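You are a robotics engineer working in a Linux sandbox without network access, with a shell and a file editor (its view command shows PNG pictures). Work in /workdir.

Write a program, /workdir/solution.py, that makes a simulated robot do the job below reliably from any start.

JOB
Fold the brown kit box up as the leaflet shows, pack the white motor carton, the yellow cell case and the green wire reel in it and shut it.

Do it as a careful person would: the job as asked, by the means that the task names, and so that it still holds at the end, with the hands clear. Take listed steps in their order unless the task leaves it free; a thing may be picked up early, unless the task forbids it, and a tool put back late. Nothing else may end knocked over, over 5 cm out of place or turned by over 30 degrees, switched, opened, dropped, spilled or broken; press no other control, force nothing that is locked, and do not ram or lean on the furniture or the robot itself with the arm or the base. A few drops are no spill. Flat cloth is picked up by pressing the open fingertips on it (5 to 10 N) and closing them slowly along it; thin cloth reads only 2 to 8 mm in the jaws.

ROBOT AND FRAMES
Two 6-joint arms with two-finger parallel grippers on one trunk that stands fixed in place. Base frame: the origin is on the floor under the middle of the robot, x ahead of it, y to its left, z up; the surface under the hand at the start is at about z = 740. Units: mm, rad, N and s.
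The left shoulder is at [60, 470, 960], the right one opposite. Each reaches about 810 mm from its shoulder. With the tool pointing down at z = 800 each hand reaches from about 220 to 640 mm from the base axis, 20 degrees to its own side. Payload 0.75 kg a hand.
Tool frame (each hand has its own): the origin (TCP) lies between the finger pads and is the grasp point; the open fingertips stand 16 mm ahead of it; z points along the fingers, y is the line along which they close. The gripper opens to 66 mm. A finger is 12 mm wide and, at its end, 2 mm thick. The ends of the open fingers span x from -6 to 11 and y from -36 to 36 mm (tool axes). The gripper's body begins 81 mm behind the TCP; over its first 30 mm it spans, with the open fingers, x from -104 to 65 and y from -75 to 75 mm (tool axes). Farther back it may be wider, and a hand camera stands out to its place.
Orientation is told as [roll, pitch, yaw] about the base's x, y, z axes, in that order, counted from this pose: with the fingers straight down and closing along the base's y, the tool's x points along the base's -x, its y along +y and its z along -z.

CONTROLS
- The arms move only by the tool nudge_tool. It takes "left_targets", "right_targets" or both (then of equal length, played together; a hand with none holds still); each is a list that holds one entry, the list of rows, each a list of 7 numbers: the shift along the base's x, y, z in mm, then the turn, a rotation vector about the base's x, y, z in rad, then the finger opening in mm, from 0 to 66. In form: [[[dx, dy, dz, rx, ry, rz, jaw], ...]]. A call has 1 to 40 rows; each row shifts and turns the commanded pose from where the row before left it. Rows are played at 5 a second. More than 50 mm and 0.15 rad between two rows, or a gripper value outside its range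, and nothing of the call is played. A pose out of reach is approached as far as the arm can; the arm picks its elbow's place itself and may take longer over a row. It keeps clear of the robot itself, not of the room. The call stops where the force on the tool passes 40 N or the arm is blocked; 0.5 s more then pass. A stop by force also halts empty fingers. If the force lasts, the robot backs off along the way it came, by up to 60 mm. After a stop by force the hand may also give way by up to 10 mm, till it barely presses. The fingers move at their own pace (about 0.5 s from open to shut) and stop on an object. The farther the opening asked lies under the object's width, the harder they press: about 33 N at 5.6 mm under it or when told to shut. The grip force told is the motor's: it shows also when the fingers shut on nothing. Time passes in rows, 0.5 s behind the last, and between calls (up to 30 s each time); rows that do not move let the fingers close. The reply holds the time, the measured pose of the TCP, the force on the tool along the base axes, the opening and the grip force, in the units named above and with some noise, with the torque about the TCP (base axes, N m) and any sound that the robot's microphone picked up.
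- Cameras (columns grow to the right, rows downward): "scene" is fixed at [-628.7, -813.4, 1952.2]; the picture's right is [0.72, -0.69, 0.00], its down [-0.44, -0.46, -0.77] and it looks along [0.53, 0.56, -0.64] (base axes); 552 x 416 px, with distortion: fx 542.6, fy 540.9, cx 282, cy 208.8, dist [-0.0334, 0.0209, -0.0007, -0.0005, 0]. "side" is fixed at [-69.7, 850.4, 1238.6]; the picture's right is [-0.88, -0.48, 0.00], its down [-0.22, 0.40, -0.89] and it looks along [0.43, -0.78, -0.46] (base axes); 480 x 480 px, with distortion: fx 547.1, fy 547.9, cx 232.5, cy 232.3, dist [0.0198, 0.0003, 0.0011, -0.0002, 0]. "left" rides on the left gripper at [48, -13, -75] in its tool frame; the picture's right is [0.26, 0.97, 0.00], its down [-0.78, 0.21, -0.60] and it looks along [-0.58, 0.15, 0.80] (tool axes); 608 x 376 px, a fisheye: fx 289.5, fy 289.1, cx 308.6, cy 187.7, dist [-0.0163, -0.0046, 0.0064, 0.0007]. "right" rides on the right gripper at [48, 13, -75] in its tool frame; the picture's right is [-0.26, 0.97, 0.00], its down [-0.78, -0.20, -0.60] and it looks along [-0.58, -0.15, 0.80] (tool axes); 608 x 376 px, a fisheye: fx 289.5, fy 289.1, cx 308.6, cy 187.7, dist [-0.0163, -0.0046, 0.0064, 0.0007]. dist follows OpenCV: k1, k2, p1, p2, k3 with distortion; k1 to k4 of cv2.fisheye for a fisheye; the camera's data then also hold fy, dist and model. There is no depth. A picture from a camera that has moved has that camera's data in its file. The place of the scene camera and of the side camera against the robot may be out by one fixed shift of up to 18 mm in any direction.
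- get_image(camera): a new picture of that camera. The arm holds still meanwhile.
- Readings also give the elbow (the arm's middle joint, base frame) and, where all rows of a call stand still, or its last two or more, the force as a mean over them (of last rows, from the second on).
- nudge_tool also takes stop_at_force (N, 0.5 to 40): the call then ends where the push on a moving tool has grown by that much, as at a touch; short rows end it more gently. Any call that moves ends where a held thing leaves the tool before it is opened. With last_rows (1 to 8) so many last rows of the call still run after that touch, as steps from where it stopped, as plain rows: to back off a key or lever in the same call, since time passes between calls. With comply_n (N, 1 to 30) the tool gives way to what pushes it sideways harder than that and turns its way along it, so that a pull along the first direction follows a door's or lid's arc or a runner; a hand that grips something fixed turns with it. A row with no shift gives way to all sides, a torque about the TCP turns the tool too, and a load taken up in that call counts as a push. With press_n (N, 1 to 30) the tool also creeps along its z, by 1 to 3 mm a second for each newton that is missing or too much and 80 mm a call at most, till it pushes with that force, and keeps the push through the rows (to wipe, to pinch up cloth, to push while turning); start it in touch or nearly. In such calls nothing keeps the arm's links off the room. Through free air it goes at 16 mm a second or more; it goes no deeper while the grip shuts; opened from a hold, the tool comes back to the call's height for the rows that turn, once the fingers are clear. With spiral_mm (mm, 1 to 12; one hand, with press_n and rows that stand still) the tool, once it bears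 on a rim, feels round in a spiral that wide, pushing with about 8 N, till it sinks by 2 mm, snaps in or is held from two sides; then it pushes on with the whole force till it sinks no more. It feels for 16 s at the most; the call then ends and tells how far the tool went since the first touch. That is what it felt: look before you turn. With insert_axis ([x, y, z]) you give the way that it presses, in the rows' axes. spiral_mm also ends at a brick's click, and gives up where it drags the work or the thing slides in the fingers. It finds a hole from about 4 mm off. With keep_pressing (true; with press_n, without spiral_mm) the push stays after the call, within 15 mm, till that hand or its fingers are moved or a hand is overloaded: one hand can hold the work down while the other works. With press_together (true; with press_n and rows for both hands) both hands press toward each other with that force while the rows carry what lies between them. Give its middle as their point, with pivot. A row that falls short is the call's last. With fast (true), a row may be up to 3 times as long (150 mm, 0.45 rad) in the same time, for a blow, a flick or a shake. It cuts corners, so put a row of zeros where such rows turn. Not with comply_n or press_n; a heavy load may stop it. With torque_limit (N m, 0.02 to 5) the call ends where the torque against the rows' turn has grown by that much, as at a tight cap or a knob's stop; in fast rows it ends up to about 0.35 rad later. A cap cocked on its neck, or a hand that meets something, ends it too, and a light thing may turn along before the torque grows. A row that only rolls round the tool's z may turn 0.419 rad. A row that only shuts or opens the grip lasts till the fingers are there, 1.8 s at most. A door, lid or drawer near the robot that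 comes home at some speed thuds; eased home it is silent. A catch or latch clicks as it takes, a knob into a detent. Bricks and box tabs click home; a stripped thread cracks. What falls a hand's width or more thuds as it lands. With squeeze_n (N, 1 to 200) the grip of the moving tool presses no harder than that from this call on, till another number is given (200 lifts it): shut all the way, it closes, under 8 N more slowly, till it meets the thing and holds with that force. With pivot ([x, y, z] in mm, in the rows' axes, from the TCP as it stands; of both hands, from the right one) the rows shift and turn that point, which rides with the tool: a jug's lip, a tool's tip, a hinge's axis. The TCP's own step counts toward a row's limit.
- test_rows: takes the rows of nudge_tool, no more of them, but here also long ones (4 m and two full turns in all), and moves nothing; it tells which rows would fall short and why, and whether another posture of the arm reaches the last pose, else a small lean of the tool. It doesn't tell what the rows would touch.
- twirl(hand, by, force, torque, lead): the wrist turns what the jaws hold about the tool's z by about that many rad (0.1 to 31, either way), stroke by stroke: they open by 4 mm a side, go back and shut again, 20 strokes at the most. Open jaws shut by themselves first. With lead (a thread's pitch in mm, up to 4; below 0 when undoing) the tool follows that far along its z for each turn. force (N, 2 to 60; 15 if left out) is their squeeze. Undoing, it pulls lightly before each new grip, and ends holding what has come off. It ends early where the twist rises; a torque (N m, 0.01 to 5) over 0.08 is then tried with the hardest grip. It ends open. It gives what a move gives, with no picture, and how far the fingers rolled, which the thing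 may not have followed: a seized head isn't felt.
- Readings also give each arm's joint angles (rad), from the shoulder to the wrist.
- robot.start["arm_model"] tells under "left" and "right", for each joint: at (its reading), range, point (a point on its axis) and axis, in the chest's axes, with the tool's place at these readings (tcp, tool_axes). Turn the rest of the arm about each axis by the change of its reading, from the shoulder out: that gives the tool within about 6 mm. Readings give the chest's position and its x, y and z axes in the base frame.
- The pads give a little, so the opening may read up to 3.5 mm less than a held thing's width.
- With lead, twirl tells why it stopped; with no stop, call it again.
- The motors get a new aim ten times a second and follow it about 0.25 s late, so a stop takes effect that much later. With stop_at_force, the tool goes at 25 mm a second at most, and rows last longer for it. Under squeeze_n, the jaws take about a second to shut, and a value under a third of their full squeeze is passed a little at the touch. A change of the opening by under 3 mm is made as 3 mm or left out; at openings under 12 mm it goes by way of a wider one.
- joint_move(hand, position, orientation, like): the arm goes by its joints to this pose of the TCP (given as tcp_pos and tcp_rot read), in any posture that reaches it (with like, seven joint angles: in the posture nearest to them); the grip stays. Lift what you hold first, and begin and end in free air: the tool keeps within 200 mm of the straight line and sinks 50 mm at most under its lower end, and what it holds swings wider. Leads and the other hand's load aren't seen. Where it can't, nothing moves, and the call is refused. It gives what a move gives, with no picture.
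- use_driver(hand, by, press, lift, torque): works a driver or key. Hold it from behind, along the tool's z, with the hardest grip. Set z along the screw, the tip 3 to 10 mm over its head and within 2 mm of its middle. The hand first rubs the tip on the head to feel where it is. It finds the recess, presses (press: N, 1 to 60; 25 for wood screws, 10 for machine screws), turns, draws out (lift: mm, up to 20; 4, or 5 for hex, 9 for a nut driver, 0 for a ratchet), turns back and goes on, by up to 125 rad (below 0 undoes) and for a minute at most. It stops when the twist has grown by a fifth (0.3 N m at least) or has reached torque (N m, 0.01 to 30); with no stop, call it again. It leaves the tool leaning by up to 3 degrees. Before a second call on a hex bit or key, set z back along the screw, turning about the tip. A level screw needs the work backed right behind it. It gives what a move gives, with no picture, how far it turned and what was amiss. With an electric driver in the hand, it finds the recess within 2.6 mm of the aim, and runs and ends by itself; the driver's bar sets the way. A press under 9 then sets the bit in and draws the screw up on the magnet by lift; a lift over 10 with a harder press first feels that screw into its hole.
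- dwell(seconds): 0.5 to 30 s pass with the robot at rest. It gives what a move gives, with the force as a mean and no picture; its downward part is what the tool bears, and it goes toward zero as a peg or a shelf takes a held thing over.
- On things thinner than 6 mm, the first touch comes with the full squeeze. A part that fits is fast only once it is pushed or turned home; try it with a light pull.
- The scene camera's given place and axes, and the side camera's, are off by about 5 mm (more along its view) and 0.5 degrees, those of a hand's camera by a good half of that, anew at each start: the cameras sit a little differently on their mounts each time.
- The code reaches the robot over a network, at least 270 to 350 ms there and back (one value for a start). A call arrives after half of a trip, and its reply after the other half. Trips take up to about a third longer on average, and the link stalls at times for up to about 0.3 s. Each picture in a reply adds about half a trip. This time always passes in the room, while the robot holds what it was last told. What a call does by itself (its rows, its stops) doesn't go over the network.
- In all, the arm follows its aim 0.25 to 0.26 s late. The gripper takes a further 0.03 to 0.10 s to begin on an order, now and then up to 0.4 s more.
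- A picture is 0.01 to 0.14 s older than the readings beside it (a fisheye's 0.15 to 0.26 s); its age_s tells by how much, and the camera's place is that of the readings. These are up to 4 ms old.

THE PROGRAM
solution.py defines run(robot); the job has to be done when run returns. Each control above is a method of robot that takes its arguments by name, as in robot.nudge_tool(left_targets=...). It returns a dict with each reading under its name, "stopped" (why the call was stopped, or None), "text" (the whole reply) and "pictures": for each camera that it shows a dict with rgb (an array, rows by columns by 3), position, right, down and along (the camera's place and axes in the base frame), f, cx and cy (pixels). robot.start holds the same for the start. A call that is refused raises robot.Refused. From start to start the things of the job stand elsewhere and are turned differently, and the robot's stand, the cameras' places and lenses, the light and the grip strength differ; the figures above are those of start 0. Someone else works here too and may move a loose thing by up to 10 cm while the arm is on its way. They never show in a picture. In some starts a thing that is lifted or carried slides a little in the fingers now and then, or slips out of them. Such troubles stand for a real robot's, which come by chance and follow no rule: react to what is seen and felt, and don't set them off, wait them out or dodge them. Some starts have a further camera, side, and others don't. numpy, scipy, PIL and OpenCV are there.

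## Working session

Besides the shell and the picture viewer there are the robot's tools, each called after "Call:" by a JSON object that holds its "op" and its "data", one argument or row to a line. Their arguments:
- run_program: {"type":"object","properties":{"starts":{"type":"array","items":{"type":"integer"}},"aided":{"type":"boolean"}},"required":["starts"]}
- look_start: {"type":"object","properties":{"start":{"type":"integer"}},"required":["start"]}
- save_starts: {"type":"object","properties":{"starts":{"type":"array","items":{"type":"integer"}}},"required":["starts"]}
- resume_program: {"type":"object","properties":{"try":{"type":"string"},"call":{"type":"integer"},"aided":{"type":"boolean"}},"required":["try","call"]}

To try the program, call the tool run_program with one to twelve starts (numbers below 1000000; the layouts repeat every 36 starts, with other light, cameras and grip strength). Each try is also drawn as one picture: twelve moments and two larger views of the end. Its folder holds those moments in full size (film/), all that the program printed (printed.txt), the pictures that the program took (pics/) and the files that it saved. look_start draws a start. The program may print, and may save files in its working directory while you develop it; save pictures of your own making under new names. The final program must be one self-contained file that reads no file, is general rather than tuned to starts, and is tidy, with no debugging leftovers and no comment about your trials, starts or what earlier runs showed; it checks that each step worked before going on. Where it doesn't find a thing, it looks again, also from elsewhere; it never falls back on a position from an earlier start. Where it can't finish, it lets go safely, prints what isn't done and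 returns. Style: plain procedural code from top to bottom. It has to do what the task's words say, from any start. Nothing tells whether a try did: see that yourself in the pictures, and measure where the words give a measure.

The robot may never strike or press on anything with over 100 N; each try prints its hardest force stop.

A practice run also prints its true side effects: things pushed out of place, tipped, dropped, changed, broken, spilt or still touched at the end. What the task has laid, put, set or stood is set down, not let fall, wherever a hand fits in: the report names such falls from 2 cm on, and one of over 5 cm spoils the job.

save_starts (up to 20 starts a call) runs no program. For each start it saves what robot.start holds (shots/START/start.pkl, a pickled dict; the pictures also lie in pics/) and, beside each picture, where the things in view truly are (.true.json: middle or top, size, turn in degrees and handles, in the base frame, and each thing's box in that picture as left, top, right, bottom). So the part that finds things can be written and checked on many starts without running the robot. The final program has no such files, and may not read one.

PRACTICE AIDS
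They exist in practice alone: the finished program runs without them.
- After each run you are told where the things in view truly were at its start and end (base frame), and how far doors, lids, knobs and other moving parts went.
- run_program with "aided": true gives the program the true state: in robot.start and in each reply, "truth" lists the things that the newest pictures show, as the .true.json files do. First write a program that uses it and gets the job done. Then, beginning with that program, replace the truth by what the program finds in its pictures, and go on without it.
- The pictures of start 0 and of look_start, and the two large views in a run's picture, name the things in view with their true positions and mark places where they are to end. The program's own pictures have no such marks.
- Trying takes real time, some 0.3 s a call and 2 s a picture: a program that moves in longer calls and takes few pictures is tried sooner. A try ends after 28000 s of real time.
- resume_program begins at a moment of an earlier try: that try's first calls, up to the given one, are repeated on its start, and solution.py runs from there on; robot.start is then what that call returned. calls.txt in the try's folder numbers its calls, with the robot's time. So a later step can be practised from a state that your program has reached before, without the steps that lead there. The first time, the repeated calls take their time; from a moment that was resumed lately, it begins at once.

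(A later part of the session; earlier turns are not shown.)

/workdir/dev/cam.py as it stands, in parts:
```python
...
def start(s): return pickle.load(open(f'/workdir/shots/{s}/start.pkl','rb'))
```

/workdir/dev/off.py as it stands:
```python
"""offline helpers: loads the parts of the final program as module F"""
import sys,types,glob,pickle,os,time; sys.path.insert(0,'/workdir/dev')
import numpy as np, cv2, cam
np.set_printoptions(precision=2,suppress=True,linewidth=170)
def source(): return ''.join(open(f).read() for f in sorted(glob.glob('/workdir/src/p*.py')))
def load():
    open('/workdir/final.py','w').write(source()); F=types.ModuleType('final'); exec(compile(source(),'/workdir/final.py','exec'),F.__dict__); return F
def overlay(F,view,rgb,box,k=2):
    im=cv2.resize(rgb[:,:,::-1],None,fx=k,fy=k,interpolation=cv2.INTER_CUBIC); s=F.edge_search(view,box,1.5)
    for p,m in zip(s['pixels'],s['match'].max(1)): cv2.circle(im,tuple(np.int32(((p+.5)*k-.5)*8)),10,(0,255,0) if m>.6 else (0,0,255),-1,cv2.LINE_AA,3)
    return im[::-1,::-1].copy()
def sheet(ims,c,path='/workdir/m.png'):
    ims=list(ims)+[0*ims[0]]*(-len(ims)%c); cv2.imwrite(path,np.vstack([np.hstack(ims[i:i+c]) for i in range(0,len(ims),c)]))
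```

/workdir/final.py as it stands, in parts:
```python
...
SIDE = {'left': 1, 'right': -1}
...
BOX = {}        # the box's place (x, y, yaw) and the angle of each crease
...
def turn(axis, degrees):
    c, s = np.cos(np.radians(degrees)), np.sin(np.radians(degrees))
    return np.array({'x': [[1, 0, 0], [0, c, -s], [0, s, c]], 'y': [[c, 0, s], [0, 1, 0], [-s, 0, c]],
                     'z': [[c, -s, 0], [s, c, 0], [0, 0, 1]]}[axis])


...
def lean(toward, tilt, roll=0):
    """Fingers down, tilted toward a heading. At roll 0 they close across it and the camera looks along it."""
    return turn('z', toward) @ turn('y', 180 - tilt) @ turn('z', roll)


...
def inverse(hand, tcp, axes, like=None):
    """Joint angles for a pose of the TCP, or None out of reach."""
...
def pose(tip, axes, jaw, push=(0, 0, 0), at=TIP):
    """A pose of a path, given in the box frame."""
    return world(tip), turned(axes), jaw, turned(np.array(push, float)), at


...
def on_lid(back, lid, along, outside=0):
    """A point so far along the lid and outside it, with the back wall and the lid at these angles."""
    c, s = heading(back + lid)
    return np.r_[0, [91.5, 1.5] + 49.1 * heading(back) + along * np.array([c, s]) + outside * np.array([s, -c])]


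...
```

Call:
{"op": "run_program", "data": {
  "starts": [47,48]
}}

```text
start 47: the program ran to its end; ended at 1229 s after 434 calls; force stops 1, the hardest at 40 N; side effects: none; picture: runs/096_start47/film.png
truly, at the start (base frame, mm): brown kit box middle [456.0, 160.0, 741.0], turned 179.0 degrees; white motor carton middle [634.0, 448.0, 755.0], turned -137.0 degrees; brown kit box inside top [456.0, 158.0, 743.0], turned 179.0 degrees; yellow cell case middle [437.0, -360.0, 751.0], turned -99.0 degrees; green wire reel middle [503.0, 499.0, 754.0], turned -91.0 degrees; brown kit box inner wall middle [459.0, 332.0, 741.0], turned to 0.0 degrees (shut 90.0, open 0.0); brown kit box wall top middle [458.0, 304.0, 741.0], turned to -0.0 degrees (shut 90.0, open 0.0); brown kit box right front ear middle [347.0, 279.0, 741.0], turned to -0.0 degrees (shut 90.0, open 0.0); brown kit box front wall middle [458.0, 276.0, 741.0], turned to -0.0 degrees (shut 90.0, open 0.0); brown kit box right lid wing middle [351.0, -69.0, 741.0], turned to 0.0 degrees (shut 90.0, open 0.0); brown kit box right back ear middle [343.0, 46.0, 741.0], turned to 0.0 degrees (shut 90.0, open 0.0); brown kit box lid middle [452.0, -67.0, 741.0], turned to 0.0 degrees (shut 90.0, open 0.0); brown kit box left front ear middle [569.0, 276.0, 741.0], turned to -0.0 degrees (shut 90.0, open 0.0); brown kit box back wall middle [454.0, 44.0, 741.0], turned to -0.0 degrees (shut 90.0, open 0.0); brown kit box right side middle [345.0, 162.0, 741.0], turned to 0.0 degrees (shut 90.0, open 0.0); brown kit box lid flap middle [450.0, -174.0, 741.0], turned to 0.0 degrees (shut 90.0, open 0.0)
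truly, at the end (base frame, mm): brown kit box middle [447.0, 14.0, 741.0], turned 91.0 degrees; white motor carton middle [466.0, 48.0, 758.0], turned 1.0 degrees; brown kit box inside top [446.0, 14.0, 743.0], turned 91.0 degrees; yellow cell case middle [468.0, -19.0, 754.0], turned -179.0 degrees; green wire reel middle [393.0, 16.0, 757.0], turned -90.0 degrees; brown kit box left lid wing middle [279.0, -77.0, 854.0], turned to 74.6 degrees (shut 90.0, open 0.0); brown kit box right lid wing middle [276.0, 97.0, 854.0], turned to 75.2 degrees (shut 90.0, open 0.0); brown kit box right side middle [445.0, 100.0, 766.0], turned to 90.8 degrees (shut 90.0, open 0.0); brown kit box left side middle [449.0, -72.0, 766.0], turned to 91.4 degrees (shut 90.0, open 0.0); brown kit box left back ear middle [360.0, -46.0, 765.0], turned to 88.4 degrees (shut 90.0, open 0.0); brown kit box lid flap middle [230.0, 10.0, 919.0], turned to 98.2 degrees (shut 90.0, open 0.0); brown kit box right back ear middle [357.0, 71.0, 766.0], turned to 87.7 degrees (shut 90.0, open 0.0); brown kit box lid middle [265.0, 10.0, 840.0], turned to 15.6 degrees (shut 90.0, open 0.0); brown kit box right front ear middle [535.0, 73.0, 766.0], turned to 89.6 degrees (shut 90.0, open 0.0); brown kit box left front ear middle [537.0, -40.0, 765.0], turned to 89.6 degrees (shut 90.0, open 0.0); brown kit box wall top middle [536.0, 16.0, 791.0], turned to 85.2 degrees (shut 90.0, open 0.0)
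truly, parts that move: brown kit box inner wall turns from 90 (shut) to 0 (open) degrees: 0 at the start, 0 to 140 on the way, 93.9 at the end; brown kit box wall top turns from 90 (shut) to 0 (open) degrees: -0 at the start, -0.2 to 95 on the way, 85.2 at the end; brown kit box right front ear turns from 90 (shut) to 0 (open) degrees: -0 at the start, -73.5 to 154.4 on the way, 89.6 at the end; brown kit box front wall turns from 90 (shut) to 0 (open) degrees: -0 at the start, -4 to 90.7 on the way, 89.4 at the end; brown kit box right lid wing turns from 90 (shut) to 0 (open) degrees: 0 at the start, 0 to 134 on the way, 75.2 at the end; brown kit box right back ear turns from 90 (shut) to 0 (open) degrees: 0 at the start, -73.5 to 154.4 on the way, 87.7 at the end; brown kit box lid turns from 90 (shut) to 0 (open) degrees: 0 at the start, -1.1 to 41 on the way, 15.6 at the end; brown kit box left front ear turns from 90 (shut) to 0 (open) degrees: -0 at the start, -75.2 to 155.3 on the way, 89.6 at the end
folding the side- panel: stopped in row 25 (right hand): the force on the tool passed its limit at 40 N (the readings are from after the stop); the commanded pose is now the measured one
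packing the motor carton: the motor carton is not in the fingers
shutting the lid: a pose was out of reach
shutting the lid: a pose was out of reach
shutting the lid: a pose was out of reach
shutting the lid: a pose was out of reach
shutting the lid: a pose was out of reach
shutting the lid: a pose was out of reach
shutting the lid: a pose was out of reach
shutting the lid: a pose was out of reach
shutting the lid: a pose was out of reach
Not done: shutting the lid did not work.

start 48: the program ran to its end; ended at 1157 s after 396 calls; force stops 0; side effects: none; picture: runs/096_start48/film.png
truly, at the start (base frame, mm): brown kit box middle [484.0, 14.0, 741.0], turned 177.0 degrees; white motor carton middle [549.0, 335.0, 755.0], turned 42.0 degrees; brown kit box inside top [484.0, 13.0, 743.0], turned 177.0 degrees; yellow cell case middle [427.0, -408.0, 751.0], turned 103.0 degrees; green wire reel middle [350.0, 328.0, 754.0], turned -59.0 degrees; brown kit box right front ear middle [380.0, 137.0, 741.0], turned to -0.0 degrees (shut 90.0, open 0.0); brown kit box inner wall middle [494.0, 186.0, 741.0], turned to 0.0 degrees (shut 90.0, open 0.0); brown kit box wall top middle [492.0, 158.0, 741.0], turned to -0.0 degrees (shut 90.0, open 0.0); brown kit box front wall middle [491.0, 130.0, 741.0], turned to -0.0 degrees (shut 90.0, open 0.0); brown kit box right side middle [373.0, 20.0, 741.0], turned to 0.0 degrees (shut 90.0, open 0.0); brown kit box right back ear middle [367.0, -95.0, 741.0], turned to 0.0 degrees (shut 90.0, open 0.0); brown kit box left front ear middle [602.0, 126.0, 741.0], turned to -0.0 degrees (shut 90.0, open 0.0); brown kit box right lid wing middle [371.0, -211.0, 741.0], turned to 0.0 degrees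 (shut 90.0, open 0.0); brown kit box back wall middle [478.0, -102.0, 741.0], turned to -0.0 degrees (shut 90.0, open 0.0); brown kit box left side middle [595.0, 8.0, 741.0], turned to 0.0 degrees (shut 90.0, open 0.0); brown kit box lid middle [472.0, -213.0, 741.0], turned to 0.0 degrees (shut 90.0, open 0.0)
truly, at the end (base frame, mm): brown kit box middle [457.0, 6.0, 741.0], turned 91.0 degrees; white motor carton middle [475.0, 39.0, 758.0], turned 2.0 degrees; brown kit box inside top [455.0, 6.0, 743.0], turned 91.0 degrees; yellow cell case middle [468.0, -26.0, 754.0], turned 1.0 degrees; green wire reel middle [404.0, 6.0, 757.0], turned -43.0 degrees; brown kit box left lid wing middle [456.0, -77.0, 769.0], turned to 88.1 degrees (shut 90.0, open 0.0); brown kit box left side middle [459.0, -80.0, 766.0], turned to 91.2 degrees (shut 90.0, open 0.0); brown kit box right lid wing middle [453.0, 89.0, 769.0], turned to 88.0 degrees (shut 90.0, open 0.0); brown kit box right side middle [455.0, 92.0, 766.0], turned to 90.5 degrees (shut 90.0, open 0.0); brown kit box left back ear middle [370.0, -54.0, 765.0], turned to 89.6 degrees (shut 90.0, open 0.0); brown kit box right back ear middle [367.0, 63.0, 766.0], turned to 89.6 degrees (shut 90.0, open 0.0); brown kit box right front ear middle [544.0, 65.0, 766.0], turned to 89.6 degrees (shut 90.0, open 0.0); brown kit box lid middle [451.0, 6.0, 788.0], turned to 92.0 degrees (shut 90.0, open 0.0); brown kit box left front ear middle [546.0, -49.0, 765.0], turned to 89.6 degrees (shut 90.0, open 0.0); brown kit box back wall middle [365.0, 4.0, 766.0], turned to 89.5 degrees (shut 90.0, open 0.0); brown kit box wall top middle [545.0, 8.0, 791.0], turned to 86.8 degrees (shut 90.0, open 0.0)
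truly, parts that move: brown kit box right front ear turns from 90 (shut) to 0 (open) degrees: -0 at the start, -72.5 to 154.4 on the way, 89.6 at the end; brown kit box inner wall turns from 90 (shut) to 0 (open) degrees: 0 at the start, 0 to 139 on the way, 92.3 at the end; brown kit box wall top turns from 90 (shut) to 0 (open) degrees: -0 at the start, -0 to 92.1 on the way, 86.8 at the end; brown kit box front wall turns from 90 (shut) to 0 (open) degrees: -0 at the start, -8.2 to 90.7 on the way, 89.4 at the end; brown kit box right side turns from 90 (shut) to 0 (open) degrees: 0 at the start, 0 to 159.1 on the way, 90.5 at the end; brown kit box right back ear turns from 90 (shut) to 0 (open) degrees: 0 at the start, -72.5 to 154.6 on the way, 89.6 at the end; brown kit box left front ear turns from 90 (shut) to 0 (open) degrees: -0 at the start, -74.8 to 154.7 on the way, 89.6 at the end; brown kit box right lid wing turns from 90 (shut) to 0 (open) degrees: 0 at the start, 0 to 134.2 on the way, 88 at the end
The box is folded, packed and shut.
```

```bash
cd /workdir; tail -70 runs/096_start47/calls.txt | cut -c1-220; cat src/p7_pack.py
```

```text
365 1079.7 s nudge_tool
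366 1080.1 s get_image
367 1080.7 s get_image
368 1084.0 s nudge_tool
369 1084.4 s get_image
370 1084.9 s get_image
371 1091.3 s nudge_tool
372 1093.6 s nudge_tool
373 1097.5 s nudge_tool
374 1097.9 s get_image
375 1098.5 s get_image
376 1101.8 s nudge_tool
377 1102.2 s get_image
378 1102.7 s get_image
379 1109.3 s nudge_tool
380 1111.5 s nudge_tool
381 1115.4 s nudge_tool
382 1115.8 s get_image
383 1116.4 s get_image
384 1119.7 s nudge_tool
385 1120.1 s get_image
386 1120.7 s get_image
387 1127.3 s nudge_tool
388 1129.4 s nudge_tool
389 1133.3 s nudge_tool
390 1133.8 s get_image
391 1134.3 s get_image
392 1137.7 s nudge_tool
393 1138.1 s get_image
394 1138.7 s get_image
395 1145.4 s nudge_tool
396 1147.5 s nudge_tool
397 1151.4 s nudge_tool
398 1151.8 s get_image
399 1152.4 s get_image
400 1155.7 s nudge_tool
401 1156.1 s get_image
402 1156.8 s get_image
403 1163.4 s nudge_tool
404 1165.6 s nudge_tool
405 1169.5 s nudge_tool
406 1169.8 s get_image
407 1170.4 s get_image
408 1173.7 s nudge_tool
409 1174.1 s get_image
410 1174.8 s get_image
411 1181.5 s nudge_tool
412 1183.6 s nudge_tool
413 1187.5 s nudge_tool
414 1188.0 s get_image
415 1188.6 s get_image
416 1191.9 s nudge_tool
417 1192.3 s get_image
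418 1192.9 s get_image
419 1199.4 s nudge_tool
420 1201.6 s nudge_tool
421 1205.5 s nudge_tool
422 1205.9 s get_image
423 1206.5 s get_image
424 1209.8 s nudge_tool
425 1210.1 s get_image
426 1210.7 s get_image
427 1217.4 s nudge_tool
428 1219.5 s nudge_tool
429 1223.4 s nudge_tool
430 1223.9 s get_image
431 1224.5 s get_image
432 1227.9 s nudge_tool
433 1228.3 s get_image
434 1228.9 s get_image

# ---------------------------------------------------------------- the items

def spot_item(views, name):
    place, score = max((find_item(view, name) for view in views), key=lambda found: found[1])
    if score > 1.5:
        ITEM[name] = place
    return score > 1.5


def search_item(name):
    """Looks over the table for an item from one place after another."""
    for x, y, toward, tilt in ((380, 380, 0, 0), (520, 380, 0, 18), (420, 400, 50, 10), (420, 200, 0, 5), (560, 250, -30, 25)):
        if spot_item(both_pictures({hand: (x, y * SIDE[hand]) for hand in SIDE}, toward, tilt, 360), name):
            return
    raise Trouble(f'the {name} was not found')


def grasp_plan(name, hand, place, goal, headings):
    """The hand's axes at an item and at its goal, with the least lean and twist that the arm takes at both."""
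    towards = range(-180, 180, 15) if name == 'wire reel' else (place[2], place[2] + 180)
    for skew in ((0,), (-20, 20), (-40, 40)):
        plans = []
        for tilt, aside, toward, roll, final in product(range(0, 41, 8), skew, towards, (0, 180), headings):
            ends = ((np.r_[place[:2], TABLE + 9], lean(toward + aside, tilt, roll + aside)),
                    (goal, lean(final + aside, tilt, roll + aside)))
            if all(comfortable(hand, tip + [0, 0, rise], axes) for tip, axes in ends for rise in (0, 80)):
                twists = [inverse(hand, tip - axes @ TIP, axes)[5] for tip, axes in ends]
                plans.append((tilt + 5 * np.abs(twists).sum(), len(plans), ends[0][1], ends[1][1]))
        if plans:
            return min(plans)[2:]
    raise Trouble(f'the {name} is out of reach')


def carry(name, goal, headings):
    """Looks at an item from close by, takes it across its width and sets it down with the fingertips at the goal."""
    width = ITEMS[name][1]
    hand = 'left' if ITEM[name][1] > 0 else 'right'
    for _ in range(5):
        here, (grip, final) = np.r_[ITEM[name][:2], TABLE + 9], grasp_plan(name, hand, ITEM[name], goal, headings)
        travel({hand: (*eased(hand, here + [0, 0, 70] - 30 * grip[:, 2], grip), 66), OTHER[hand]: post(OTHER[hand])})
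        place, score = find_item(take_picture(hand), name, here[:2], 140)
        if score < 1.3:
            search_item(name)
            continue
        ITEM[name] = place
        if np.linalg.norm(place[:2] - here[:2]) < 15:
            break
    else:
        raise Trouble(f'the {name} was not seen from close by')
    here, (grip, final) = np.r_[ITEM[name][:2], TABLE + 9], grasp_plan(name, hand, ITEM[name], goal, headings)
    travel({hand: (here + [0, 0, 50], grip, 66)}, TABLE + 59)
    follow({hand: [(here + [0, 0, z], grip, 66) for z in (35, 20, 8, 0, 0)] + [(here, grip, 0)] * 6}, squeeze_n=25)

    def check_hold():
        if not width - 8 < gap(hand) < width + 4:
            ARM[hand]['load'] = None
            raise Trouble(f'the {name} is not in the fingers')

    check_hold()
    ARM[hand]['load'] = here, grip
    follow({hand: [(here + [0, 0, z], grip, 0) for z in (3, 8, 14, 14)]})
    check_hold()
    travel({hand: (goal + [0, 0, 62], final, 0)}, TABLE + 74)
    check_hold()
    follow({hand: [(goal + [0, 0, z], final, 0) for z in (45, 25, 10, 3, 0)] + [(goal, final, 0, (0, 0, -3))] * 2})
    ARM[hand]['load'] = None
    follow({hand: [(goal + [0, 0, z], final, min(66, width + 9)) for z in (0, 0, 0, 12, 35, 60, 90)]}, squeeze_n=200)
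    ITEM[name] = np.r_[goal[:2], np.degrees(np.arctan2(final[1, 1], final[0, 1])) + 90]


def in_the_way(place):
    """Whether an item here would meet the blank on its way to the work place, or a hand that folds it there."""
    def near(box, margin, front_margin):
        x, y, _ = local(np.r_[place[:2], TABLE], box)
        return np.hypot(max(abs(x) - 136, 0), max(y - 354, -196 - front_margin - y, 0)) < 43 + margin

    return near(WORK, 30, 25) or any(near(box, 8, 0) for box in poses_between(BOX, WORK, 20) + [BOX])


def free_spot(name, views):
    """The nearest place out of the way where the pictures show bare table."""
    def bare(spot):
        disc = table_points(spot[0] + np.arange(-56, 57, 8), spot[1] + np.arange(-56, 57, 8))
        disc = disc[np.linalg.norm(disc[..., :2] - spot, axis=-1) < 60]
        own = np.linalg.norm(disc[:, :2] - ITEM[name][:2], axis=1) < 70
        return (own | (np.max([sample(view['brown'], project(view, disc)) for view in views], 0) > 0.5)).all()

    side = np.sign(ITEM[name][1])
    spots = [np.array([x, side * y], float) for x in range(300, 601, 15) for y in range(340, 561, 15)]
    for spot in sorted(spots, key=lambda spot: np.linalg.norm(spot - ITEM[name][:2])):
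        apart = min(np.linalg.norm(spot - ITEM[other][:2]) for other in ITEMS if other != name)
        if apart > 105 and not any(in_the_way(spot + [0, dy]) for dy in (-12, 12)) and bare(spot):
            return spot
    raise Trouble(f'there is no free place for the {name}')


def clear_the_way(views):
    for name in ITEMS:
        if not spot_item(views, name):
            search_item(name)
    for name in ITEMS:
        work(f'moving the {name} aside', lambda: not in_the_way(ITEM[name]),
             lambda attempt: carry(name, np.r_[free_spot(name, views), TABLE + 9], (-30, 0, 30)))


def unpacked():
    """The items that do not lie flat on the box's bottom, clear of its walls."""
    travel({'left': watching('left', world([0, 35, 0]), 0, -9, 340)})
    view, loose = take_picture('left'), []
    for name, (length, width, _) in ITEMS.items():
        place, score = find_item(view, name, world([0, 0, 0])[:2], 110, TABLE + 3)
        if score > 1.3:
            ITEM[name] = place
        c, s = np.abs(heading(place[2] - BOX['yaw']))
        size = np.array([width, width] if name == 'wire reel' else [length * c + width * s, length * s + width * c])
        if score <= 1.3 or (np.abs(local(np.r_[place[:2], TABLE])[:2] - [0, 7]) + size / 2 > 80).any():
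            loose.append(name)
    return loose


def pack():
    boxes = sorted(list(ITEMS)[1:], key=lambda name: -ITEM[name][1])
    slots = dict(zip(['wire reel'] + boxes, ((0, 52, 12), (32, -21, 12), (-31, -21, 12))))
    loose = list(ITEMS)
    for _ in range(8):
        try:
            bring_to(TRAY)
            carry(loose[0], world(slots[loose[0]]), (BOX['yaw'] - 90,))
        except Trouble as why:
            print(f'packing the {loose[0]}: {why}')
            let_go()
        look()
        loose = unpacked()
        if not loose:
            return travel({'left': post('left')})
    raise Trouble('not in the box: ' + ', '.join(loose))


# ---------------------------------------------------------------- shutting

def lower_lid():
    """Each hand forks a wing: the rear fingertip carries the lid over while the front one folds the wing in."""
    def fork(hand, back, lid, along, outside, x, toward, tilt, roll, squeeze=0):
        """The rear fingertip so far along the lid, outside it and to the side, the hand leaning in from its own side."""
        s = SIDE[hand]
        axes = turn('x', max(lid, 27) - 35) @ lean(90 + s * toward, tilt, s * roll)
        return pose(on_lid(back, lid, along, outside) + [s * x, 0, 0] + 30 * s * axes[:, 1], axes, 60, (-s * squeeze, 0, 0))

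    def both(keys, steps):
        follow({hand: [fork(hand, *key) for key in between(keys, steps)] for hand in SIDE}, squeeze_n=200)

    back, lid = BOX['back'] - 4, min(BOX['lid'] - 4, 30)
    for hand in SIDE:
        travel({hand: fork(hand, back, lid, 135, 13, 120, 82, 63, -94)}, 900)
    both([(back, lid, 135, 13, 120, 82, 63, -94), (back, lid, 135, 13, 70, 82, 63, -94), (58, 22, 125, 13, 70, 94, 49, -88),
          (75, 25, 108, 6, 68, 108, 41, -86), (86, 26, 94, 3, 64, 108, 41, -72), (90, 27, 90, 3, 58, 108, 41, -68)], 4)
    both([(90, 27, 90, 3, x, 108, 41, -68, squeeze) for x, squeeze in ((58, 0), (46, 1), (34, 3))], 4)
    both([(90, lid, 90, 3, 34, 108, 41, -68, 3) for lid in (27, 56)], 12)
    BOX.update(back=90, lid=71)
    both([(90, 56, 90, 3, 34, 108, 41, -68), (90, 56, 90, 3, 50, 108, 41, -66), (90, 63, 102, 3, 54, 108, 41, -52),
          (90, 72, 115, 3, 54, 108, 41, -42), (90, 72, 115, 12, 62, 108, 41, -42), (90, 72, 115, 55, 85, 108, 41, -42)], 4)


def tuck_flap():
    """With one fingertip on the lid, the other pad steers the flap in behind the front wall; then it presses shut."""
    def at(lid, outside=0, clear=0, force=0):
        _, y, z = on_lid(90, lid, 173)
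        z += 4.8 + clear - (64.5 - outside) / np.tan(np.radians(lid))
        return pose([42, y + 31.5 - outside, z], lean(180, 42), 66, (0, 0, -force))

    lid = min(BOX['lid'], 73)
    travel({'left': at(lid, 22, 35)}, 900)
    follow({'left': [at(lid, *key) for key in between([(22, 35), (20, 3), (5, 3), (-3, 2)], 3)]
            + [at(angle, -3, 0, 2) for angle in (73, 73, 74, 75, 76, 77, 78, 79, 80, 80)]
            + [at(angle, outside, 0, 3) for angle, outside in ((82, 0), (84, 3), (86, 4), (88, 4), (90, 4))]
            + [at(90, 4, 0, force) for force in (5, 7, 7, 7)]})
    BOX['lid'] = 89
    lift('left', 70)


def press_shut():
    """Presses the lid and then the front wall's top down; tells whether the lid lay as low as a shut one does."""
    axes, heights = lean(180, 25, -90), []
    for y, force in ((-62, 9), (-86, 24)):
        travel({'left': pose([40, y, 80], axes, 0)}, TABLE + 85)
        follow({'left': [pose([40, y, z], axes, 0, (0, 0, -force * share))
                         for z, share in ((70, 0), (62, 0), (56, 0), (54, 0.3), (53, 0.6), (53, 0.8), *[(53, 1)] * 3)]},
               squeeze_n=200)
        heights.append(local(tip_pose('left', joints('left'))[0])[2])
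        follow({'left': [pose([40, y, z], axes, 0, (0, 0, -force * share)) for z, share in ((53, 0.5), (54, 0), (62, 0), (80, 0))]})
    return heights[0] < 58
```

View /workdir/runs/096_start47/film.png

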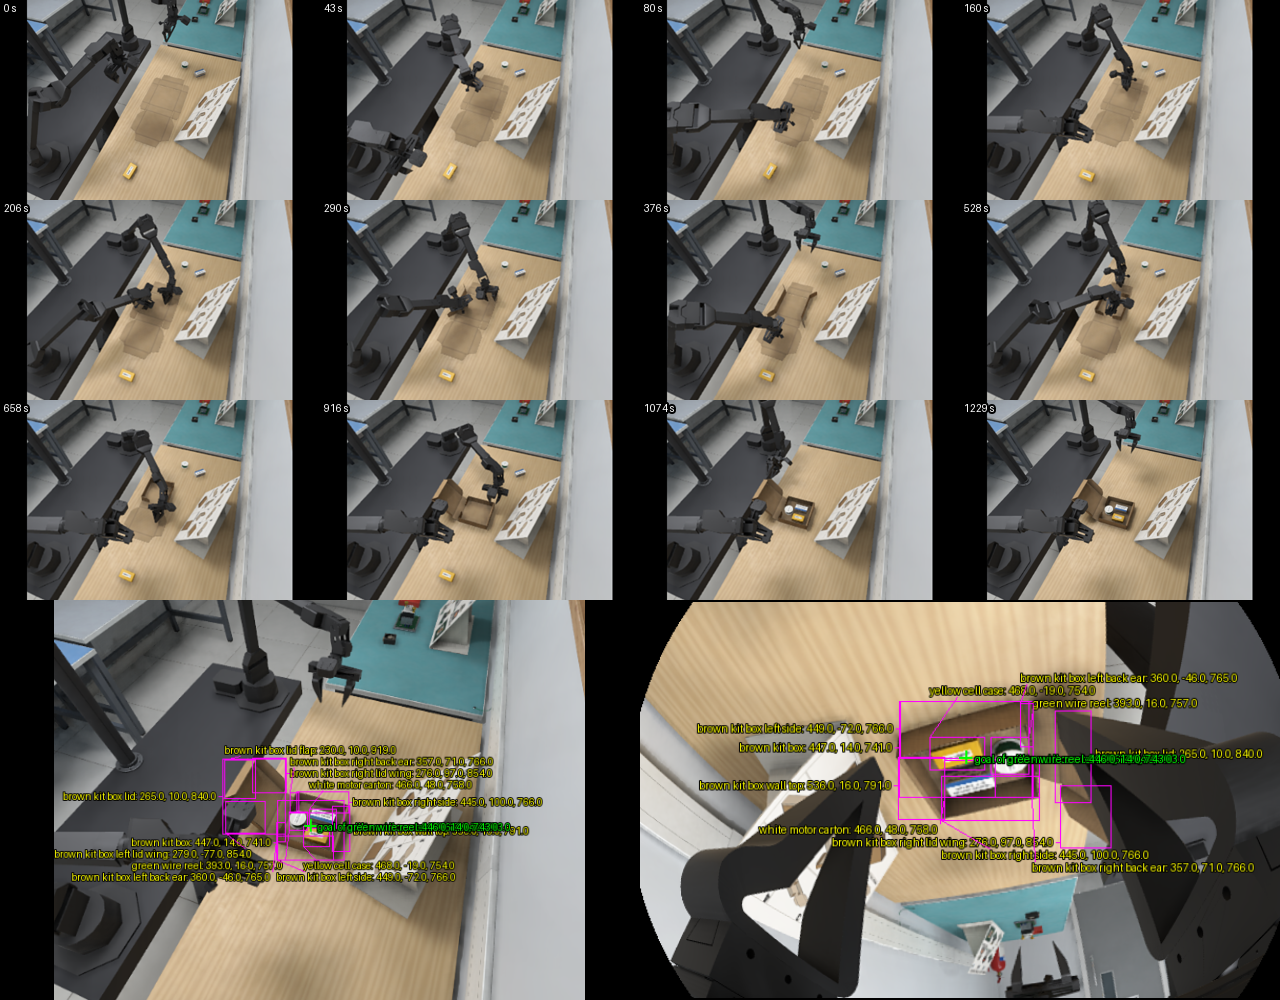

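```bash
cd /workdir; cat dev/harness.py; ls runs/096_start47 | head; cat dev/reach.py | head -40
```

```text
"""dev wrapper round the final program: logging, truth, resume. MODE: 'truth' replaces what look() finds."""
import sys,pickle,glob,copy,time,traceback; sys.path.insert(0,'/workdir/dev')
import numpy as np, cv2, off, boxm
F=off.load(); H=dict(n=0,rec=[],true=None,items={},pics=0); T0=time.time()
NAMES={'wire reel':'green wire reel','motor carton':'white motor carton','cell case':'yellow cell case'}
OLD={n:n.replace('front ear','fear').replace('back ear','bear') for n in list(F.PANELS)[1:]}
def log(*a):
    with open('log.txt','a') as f: print(*a,file=f)
def f1(v,n=1): return '['+' '.join(f'{a:.{n}f}' for a in v)+']'
def state(): return copy.deepcopy(dict(ARM={h:{k:v for k,v in a.items() if k!='brightest'} for h,a in F.ARM.items()},BOX=F.BOX,ITEM=F.ITEM,mirror=F.LINK['mirror'],true=H['true'],items=H['items'],off=H.get('off'),seen=F.LINK.get('seen')))
def true_box():
    b=H['true']; m=F.LINK['mirror']
    if not b: return None
    sw=lambda n:n if m>0 or n[-1] not in'+-' else n[:-1]+('-' if n[-1]=='+' else '+')
    return dict(x=b['x'],y=b['y']*m,yaw=np.degrees(b['yaw']) if m>0 else 180-np.degrees(b['yaw']),**{n:np.degrees(b.get(OLD[sw(n)],0)) for n in OLD})
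def true_item(n):
    t=H['items'].get(n); m=F.LINK['mirror']; return t and np.array([t['centre'][0],t['centre'][1]*m,t['yaw']*m,t['centre'][2],t['tilt']])
def fresh(n): return OLD[n if F.LINK['mirror']>0 or n[-1] not in'+-' else n[:-1]+('-' if n[-1]=='+' else '+')] in H['fresh']
def take_truth(r):
    if 'truth' in r:
        T={t['name']:t for t in r['truth']}; H['true']=boxm.box_from_truth(T,H['true']); H['T']=T; H.setdefault('fresh',set()).update(k for k,v in boxm.TN.items() if 'brown kit box '+v in T)
        H['items'].update({n:T[m] for n,m in NAMES.items() if m in T})
def where():
    f=[x for x in traceback.extract_stack() if x.filename.endswith('final.py') and x.name not in('follow','travel','lift','work','take_picture','both_pictures','<lambda>','<listcomp>','both')]
    return (f[-1].name+':'+str(f[-1].lineno)) if f else '-'
class Proxy:
    def __init__(s,robot): s.r=robot; s.start=robot.start; s.Refused=robot.Refused
    def nudge_tool(s,**kw):
        k=H.get('split'); keys=[a for a in kw if a.endswith('_targets')]; n=len(kw[keys[0]][0])
        if not k or any(x.name in('travel','pin','lift') for x in traceback.extract_stack()[-4:]): return s.one(**kw)
        text=''
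        for i in range(0,n,k):
            r=s.one(**{**kw,**{a:[kw[a][0][i:i+k]] for a in keys}}); text+=r['text']; s.get_image(H.get('cam','scene')); t=true_box(); log('      row',min(i+k,n),f1([t['x'],t['y'],t['yaw']%360]),angles(t))
            if r['stopped']: break
        return {**r,'text':text}
    def one(s,**kw):
        try: r=s.r.nudge_tool(**kw)
        except s.Refused as e: H['n']+=1; log(H['n'],where(),'REFUSED',str(e)[:200]); raise
        H['n']+=1; F.LINK['reply']=r; out=[]; tb=true_box() if 0 else F.BOX; B=F.turn('z',tb.get('yaw',0))
        for h in F.SIDE:
            if F.real(h)+'_targets' in kw:
                p,R=F.tip_pose(h,F.joints(h)); a,Ra=F.aim(h); f=np.array(r[F.real(h)+'_force'])*[1,F.LINK['mirror'],1]
                out.append(f"{h[0]} {f1(F.local(p) if F.BOX else p)} d{f1((p-a)@B)} r{f1(np.degrees(F.rotvec(R@Ra.T))@B)} F{f1(f@B,0)} g{F.gap(h)}")
        extra=[l for l in r['text'].split('\n') if l and not l.startswith(('t:','left_','right_','chest','left joints','right joints','stop'))]
        free=any(x.name=='travel' for x in traceback.extract_stack()[-5:])
        log(H['n'],('go ' if free else '')+where(),' | '.join(out),(r['stopped'] or '')[:90],extra or '')
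        H['rec'].append(dict(kind='move',n=H['n'],free=free,at=where(),r={k:v for k,v in r.items() if k not in('pictures','truth')},hands=[h for h in F.SIDE if F.real(h)+'_targets' in kw],st=state())); return r
    def dwell(s,**kw): H['n']+=1; return s.r.dwell(**kw)
    def get_image(s,camera):
        r=s.r.get_image(camera=camera); H['n']+=1; take_truth(r); p=dict(r['pictures'][camera]); p['rgb']=cv2.imencode('.png',p['rgb'])[1]
        H['rec'].append(dict(kind='pic',n=H['n'],cam=camera,at=where(),pic=p,st=state(),box=true_box(),items={n:true_item(n) for n in NAMES})); return r
def angles(b,t=None): return ' '.join(f"{OLD[n]}={b[n]:.0f}"+(f"/{t[n]:.0f}"+'?'*(not fresh(n)) if t else '') for n in OLD if abs(b[n])>3 or t and abs(t[n])>3)
def checkpoint():
    H['rec'].append(dict(kind='mark',n=H['n'],st=state(),bright={h:F.ARM[h]['brightest'] for h in F.SIDE} if not any(x['kind']=='mark' for x in H['rec']) else None,r={k:v for k,v in F.LINK['reply'].items() if k not in('pictures','truth')}))
def install(mode):
    look0,cal0,solve0,find0=F.look,F.calibrate,F.solve_calibration,F.find_item
    def look(*c):
        before=dict(F.BOX); seen=dict(F.LINK['seen']); H['fresh']=set(); v=look0(*c); t=true_box(); b=F.BOX
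        H['rec'].append(dict(kind='look',n=H['n'],before=before,after=dict(b),changed=c,true=t,fresh=[n for n in OLD if fresh(n)],seen=seen))
        if t:
            log(H['n'],'LOOK',c,f1([t['x'],t['y'],t['yaw']%360]),'err',f1([b['x']-t['x'],b['y']-t['y'],F.wrapped(b['yaw']-t['yaw'])]),angles(b,t))
            if 'truth' in mode:
                o=H.get('off',np.zeros(2)); e=np.array([b['x']-t['x'],b['y']-t['y']])-o; b.update({n:t[n] for n in OLD if fresh(n)})
                if np.abs(e).max()>5 or abs(F.wrapped(b['yaw']-t['yaw']))>2: log('   LOOK pose replaced'); b.update(x=t['x']+o[0],y=t['y']+o[1],yaw=t['yaw'])
                F.LINK['seen']=dict(b)
        else: log(H['n'],'LOOK',c,f1([b['x'],b['y'],b['yaw']%360]),angles(b))
        checkpoint(); return v
    def solve(views):
        r=solve0(views); t=true_box(); b=F.BOX
        log(H['n'],'CAL',len(views),' '.join(f'{h[0]}{m:.1f}' for h,m in r),'err',t and f1([b['x']-t['x'],b['y']-t['y'],F.wrapped(b['yaw']-t['yaw'])]))
        if t: H['off']=np.array([b['x']-t['x'],b['y']-t['y']])
        for h in F.SIDE: c=F.ARM[h]['calibration']; log('   ',h,f1(c[:6]*1000),f1(c[6:9]),f1(c[9:]*1000))
        return r
    def find(view,name,*a):
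        p,s=find0(view,name,*a); t=true_item(name)
        if a: log(H['n'],'ITEM',name,f1(p),f'{s:.2f}','true',t is not None and f1(t))
        return p,s
    def glance(h):
        b0=dict(F.BOX)
        try: glance0(h)
        finally:
            t=true_box(); b=F.BOX; o=H.get('off',np.zeros(2))
            log(H['n'],'GLANCE',h,'moved',f1([b[k]-b0[k] for k in('x','y','yaw')]),'err',t and f1([b['x']-t['x']-o[0],b['y']-t['y']-o[1],F.wrapped(b['yaw']-t['yaw'])]))
    glance0=F.glance; F.glance=glance
    F.look,F.solve_calibration,F.find_item=look,solve,find
def go(robot,mode='',run=None,then=None):
    """run: folder number to resume from (at the robot's current call); then: what to do instead of F.run"""
    install(mode); P=Proxy(robot); take_truth(robot.start)
    try:
        if robot.start['t']>0 and run:
            rec=pickle.load(open(glob.glob(f"/workdir/runs/{run[0]}_start{__import__(chr(111)+chr(115)).getcwd().split(chr(116))[-1]}/rec.pkl")[0],'rb')); marks=[x for x in rec if x['kind']=='mark']; x=[x for x in marks if x['n']==run[1]][-1]; st=x['st']
            F.LINK.update(robot=P,reply=x['r'],heard='',pressed=False,mirror=st['mirror']); F.ARM.update(st['ARM']); F.BOX.update(st['BOX']); F.ITEM.update(st['ITEM']); H.update(n=run[1],true=st['true'],items=st['items'],off=st['off']); F.LINK['seen']=st['seen']
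            for h in F.SIDE: F.ARM[h]['brightest']=marks[0]['bright'][h]
            checkpoint(); then()
        elif then: F.LINK.update(robot=P,reply=robot.start,heard='',pressed=False); F.take_over(1); then()
        else: F.run(P)
    except F.Trouble as e: log('TROUBLE',e); print('trouble',e)
    except Exception: log(traceback.format_exc()); raise
    finally: log('wall',round(time.time()-T0),'t',F.LINK['reply']['t']); pickle.dump(H['rec'],open('rec.pkl','wb'))
def T(tag,names=('front','top','inner','front ear+','front ear-'),cam='scene'):
    F.LINK['robot'].get_image(cam); t=true_box(); log('   T',tag,f1([t['x'],t['y'],t['yaw']%360]),' '.join(f'{t[n]:.0f}' for n in names))
def ex(code): F.__dict__.update(T=T,H=H,log=log,checkpoint=checkpoint,f1=f1,true_box=true_box); exec(compile(code,'final.py','exec'),F.__dict__)
calls.txt
film
film.png
pics
printed.txt
solution.py
import off,cam,numpy as np
F=off.load(); N={'wire reel':'green wire reel','motor carton':'white motor carton','cell case':'yellow cell case'}; F.BOX.update(F.TRAY); rng=np.random.default_rng(0)
def tilt(n,p):
    h='left' if p[1]>0 else 'right'
    try: g=F.grasp_plan(n,h,p,F.world([0,52,12] if n=='wire reel' else [32*F.SIDE[h],-21,12]),(0,))[0]; return round(np.degrees(np.arccos(-g[2,2])))
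    except F.Trouble: return -1
bad=0;tot=0
for s in range(36):
    T=cam.truth(s); out=[]
    for n,k in N.items():
        if k not in T: out.append('?'); continue
        p=np.r_[T[k]['centre'][:2],T[k]['yaw']]; r=np.hypot(p[0]-60,abs(p[1])-470); t=[tilt(n,p+np.r_[F.heading(rng.uniform(0,360))*rng.uniform(40,100),rng.uniform(-30,30)]) for _ in range(4)]; bad+=t.count(-1); tot+=4
        out.append(f'{p[0]:.0f},{p[1]:.0f} r{r:.0f} t{tilt(n,p)} {t.count(-1) or ""}')
    print(s,' | '.join(out))
print(bad,tot)
```

```bash
cd /workdir/dev; cat > /tmp/t1.py <<'E'
import sys; sys.path.insert(0,'/workdir/dev')
import off,numpy as np
F=off.load(); np.set_printoptions(precision=2,suppress=True,linewidth=160)
for (x,y,yaw) in ((447,14,91),(457,6,91),(440,25,93),(440,5,87),(462,28,93)):
  for back,lid in ((33,12),(30,8),(36,14)):
    F.BOX.update(x=x,y=y,yaw=yaw)
    for hand in F.SIDE:
        s=F.SIDE[hand]; axes=F.turn('x',max(lid,27)-35)@F.lean(90+s*82,63,s*-94)
        tip,ax,*_=F.pose(F.on_lid(back,lid,135,13)+[s*120,0,0]+30*s*axes[:,1],axes,60)
        print(x,y,yaw,back,lid,hand,tip,F.inverse(hand,tip-ax@F.TIP,ax))
E
python /tmp/t1.py; cat > ../solution.py <<'E'
def run(robot):
    print(robot.start['text'])
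E
```

```text
447 14 91 33 12 left [210.9  143.64 828.08] [ 0.69  0.34  2.61  2.12  0.98 -1.47]
447 14 91 33 12 right [ 215.57 -123.81  828.08] [ 0.73  0.36  2.54  2.09  0.95 -1.42]
447 14 91 30 8 left [199.83 143.45 812.49] [ 0.73  0.41  2.63  2.2   1.02 -1.56]
447 14 91 30 8 right [ 204.5  -124.    812.49] [ 0.76  0.42  2.56  2.17  0.99 -1.5 ]
447 14 91 36 14 left [220.27 143.81 838.99] [ 0.67  0.29  2.59  2.05  0.95 -1.4 ]
447 14 91 36 14 right [ 224.94 -123.64  838.99] [ 0.71  0.32  2.52  2.02  0.93 -1.35]
457 6 91 33 12 left [220.9  135.64 828.08] [ 0.69  0.35  2.57  2.1   0.96 -1.44]
457 6 91 33 12 right [ 225.57 -131.81  828.08] [ 0.68  0.36  2.53  2.03  0.96 -1.4 ]
457 6 91 30 8 left [209.83 135.45 812.49] [ 0.73  0.41  2.59  2.18  1.   -1.53]
457 6 91 30 8 right [ 214.5  -132.    812.49] [ 0.71  0.42  2.55  2.11  0.99 -1.49]
457 6 91 36 14 left [230.27 135.81 838.99] [ 0.67  0.31  2.55  2.03  0.94 -1.37]
457 6 91 36 14 right [ 234.94 -131.64  838.99] [ 0.65  0.32  2.51  1.96  0.94 -1.33]
440 25 93 33 12 left [199.52 146.33 828.08] [ 0.74  0.32  2.67  2.23  0.99 -1.52]
440 25 93 33 12 right [ 213.52 -120.8   828.08] [ 0.73  0.36  2.52  2.04  0.95 -1.39]
440 25 93 30 8 left [188.46 145.75 812.49] [ 0.78  0.4   2.68  2.32  1.05 -1.61]
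440 25 93 30 8 right [ 202.46 -121.38  812.49] [ 0.76  0.42  2.54  2.12  0.98 -1.48]
440 25 93 36 14 left [208.88 146.82 838.99] [ 0.71  0.27  2.65  2.16  0.95 -1.45]
440 25 93 36 14 right [ 222.88 -120.31  838.99] [ 0.71  0.33  2.49  1.98  0.93 -1.32]
440 5 87 33 12 left [213.52 150.8  828.08] [ 0.63  0.34  2.58  1.97  0.99 -1.43]
440 5 87 33 12 right [ 199.52 -116.33  828.08] [ 0.84  0.34  2.59  2.31  0.94 -1.48]
440 5 87 30 8 left [202.46 151.38 812.49] [ 0.66  0.41  2.61  2.05  1.02 -1.53]
440 5 87 30 8 right [ 188.46 -115.75  812.49] [ 0.88  0.41  2.61  2.39  0.99 -1.56]
440 5 87 36 14 left [222.88 150.31 838.99] [ 0.61  0.3   2.56  1.9   0.97 -1.36]
440 5 87 36 14 right [ 208.88 -116.82  838.99] [ 0.81  0.3   2.58  2.24  0.91 -1.42]
462 28 93 33 12 left [221.52 149.33 828.08] [ 0.66  0.34  2.62  2.12  0.98 -1.47]
462 28 93 33 12 right [ 235.52 -117.8   828.08] [ 0.68  0.39  2.45  1.96  0.94 -1.34]
462 28 93 30 8 left [210.46 148.75 812.49] [ 0.7   0.41  2.63  2.21  1.02 -1.57]
462 28 93 30 8 right [ 224.46 -118.38  812.49] [ 0.71  0.44  2.47  2.04  0.97 -1.43]
462 28 93 36 14 left [230.88 149.82 838.99] [ 0.63  0.29  2.6   2.05  0.95 -1.4 ]
462 28 93 36 14 right [ 244.88 -117.31  838.99] [ 0.66  0.35  2.42  1.9   0.93 -1.27]
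```

Call:
{"op": "resume_program", "data": {
  "try": "096_start47",
  "call": 371,
  "aided": true
}}

```text
start 47: the program ran to its end; ended at 1092 s after 0 calls; force stops 1, the hardest at 40 N; side effects: none; picture: runs/097_start47/film.png
truly, at the start (base frame, mm): brown kit box middle [456.0, 160.0, 741.0], turned 179.0 degrees; white motor carton middle [634.0, 448.0, 755.0], turned -137.0 degrees; brown kit box inside top [456.0, 158.0, 743.0], turned 179.0 degrees; yellow cell case middle [437.0, -360.0, 751.0], turned -99.0 degrees; green wire reel middle [503.0, 499.0, 754.0], turned -91.0 degrees; brown kit box inner wall middle [459.0, 332.0, 741.0], turned to 0.0 degrees (shut 90.0, open 0.0); brown kit box wall top middle [458.0, 304.0, 741.0], turned to -0.0 degrees (shut 90.0, open 0.0); brown kit box right front ear middle [347.0, 279.0, 741.0], turned to -0.0 degrees (shut 90.0, open 0.0); brown kit box front wall middle [458.0, 276.0, 741.0], turned to -0.0 degrees (shut 90.0, open 0.0); brown kit box right lid wing middle [351.0, -69.0, 741.0], turned to 0.0 degrees (shut 90.0, open 0.0); brown kit box right back ear middle [343.0, 46.0, 741.0], turned to 0.0 degrees (shut 90.0, open 0.0); brown kit box lid middle [452.0, -67.0, 741.0], turned to 0.0 degrees (shut 90.0, open 0.0); brown kit box left front ear middle [569.0, 276.0, 741.0], turned to -0.0 degrees (shut 90.0, open 0.0); brown kit box back wall middle [454.0, 44.0, 741.0], turned to -0.0 degrees (shut 90.0, open 0.0); brown kit box right side middle [345.0, 162.0, 741.0], turned to 0.0 degrees (shut 90.0, open 0.0); brown kit box lid flap middle [450.0, -174.0, 741.0], turned to 0.0 degrees (shut 90.0, open 0.0)
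truly, at the end (base frame, mm): brown kit box middle [447.0, 14.0, 741.0], turned 91.0 degrees; white motor carton middle [466.0, 48.0, 758.0], turned 1.0 degrees; brown kit box inside top [446.0, 14.0, 743.0], turned 91.0 degrees; yellow cell case middle [468.0, -19.0, 754.0], turned -179.0 degrees; green wire reel middle [393.0, 16.0, 757.0], turned -90.0 degrees; brown kit box right lid wing middle [276.0, 97.0, 854.0], turned to 75.2 degrees (shut 90.0, open 0.0); brown kit box lid flap middle [230.0, 10.0, 919.0], turned to 98.2 degrees (shut 90.0, open 0.0); brown kit box lid middle [265.0, 10.0, 840.0], turned to 15.6 degrees (shut 90.0, open 0.0); brown kit box right back ear middle [357.0, 71.0, 766.0], turned to 87.7 degrees (shut 90.0, open 0.0); brown kit box back wall middle [336.0, 12.0, 756.0], turned to 37.4 degrees (shut 90.0, open 0.0); brown kit box left lid wing middle [279.0, -77.0, 854.0], turned to 74.6 degrees (shut 90.0, open 0.0); brown kit box right side middle [445.0, 100.0, 766.0], turned to 90.8 degrees (shut 90.0, open 0.0); brown kit box left back ear middle [360.0, -46.0, 765.0], turned to 88.4 degrees (shut 90.0, open 0.0); brown kit box left side middle [449.0, -72.0, 766.0], turned to 91.4 degrees (shut 90.0, open 0.0); brown kit box right front ear middle [535.0, 73.0, 766.0], turned to 89.6 degrees (shut 90.0, open 0.0); brown kit box wall top middle [536.0, 16.0, 791.0], turned to 85.2 degrees (shut 90.0, open 0.0)
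truly, parts that move: brown kit box inner wall turns from 90 (shut) to 0 (open) degrees: 0 at the start, 0 to 140 on the way, 93.9 at the end; brown kit box wall top turns from 90 (shut) to 0 (open) degrees: -0 at the start, -0.2 to 95 on the way, 85.2 at the end; brown kit box right front ear turns from 90 (shut) to 0 (open) degrees: -0 at the start, -73.5 to 154.4 on the way, 89.6 at the end; brown kit box front wall turns from 90 (shut) to 0 (open) degrees: -0 at the start, -4 to 90.7 on the way, 89.4 at the end; brown kit box right lid wing turns from 90 (shut) to 0 (open) degrees: 0 at the start, 0 to 134 on the way, 75.2 at the end; brown kit box right back ear turns from 90 (shut) to 0 (open) degrees: 0 at the start, -73.5 to 154.4 on the way, 87.7 at the end; brown kit box lid turns from 90 (shut) to 0 (open) degrees: 0 at the start, -1.1 to 41 on the way, 15.6 at the end; brown kit box left front ear turns from 90 (shut) to 0 (open) degrees: -0 at the start, -75.2 to 155.3 on the way, 89.6 at the end
t: 1091.3
left_tcp_pos: [182.5, 148.8, 877.2]
left_tcp_rot: [-1.063, -0.117, -0.281]
left_force: [1.4, -1.4, 4.2]
left_torque: [0.17, -0.1, 0.04]
left_finger_gap: 60.0
left_gripper_force: 0.0
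left_joint angles: [0.754, 0.138, 0.0, 2.594, 1.855, 0.901, -1.253]
left_elbow: [133.1, 401.0, 1249.0]
left hand out of reach, approached as far as the arm can: row 18 (row 18: the arm would meet the robot's body; short by 7.0 mm and 0.0 rad)
right_tcp_pos: [407.8, -272.8, 1022.7]
right_tcp_rot: [0.002, -0.327, 1.602]
right_force: [-3.9, -0.3, 0.0]
right_torque: [-0.02, -0.13, -0.06]
right_finger_gap: 65.7
right_gripper_force: 0.1
right_joint angles: [0.363, 0.061, 0.0, 1.656, 0.318, 1.328, -1.3]
right_elbow: [133.1, -442.0, 1256.1]
left joints allow a turn about the tool's z of: [1.745, -1.745]
chest position: [0.1, 0.1, 959.8]
chest axes: [[1.0, 0.0, 0.0], [0.0, 1.0, 0.0], [0.0, 0.0, 1.0]]
stops so far: 1, the hardest at 40 N
```

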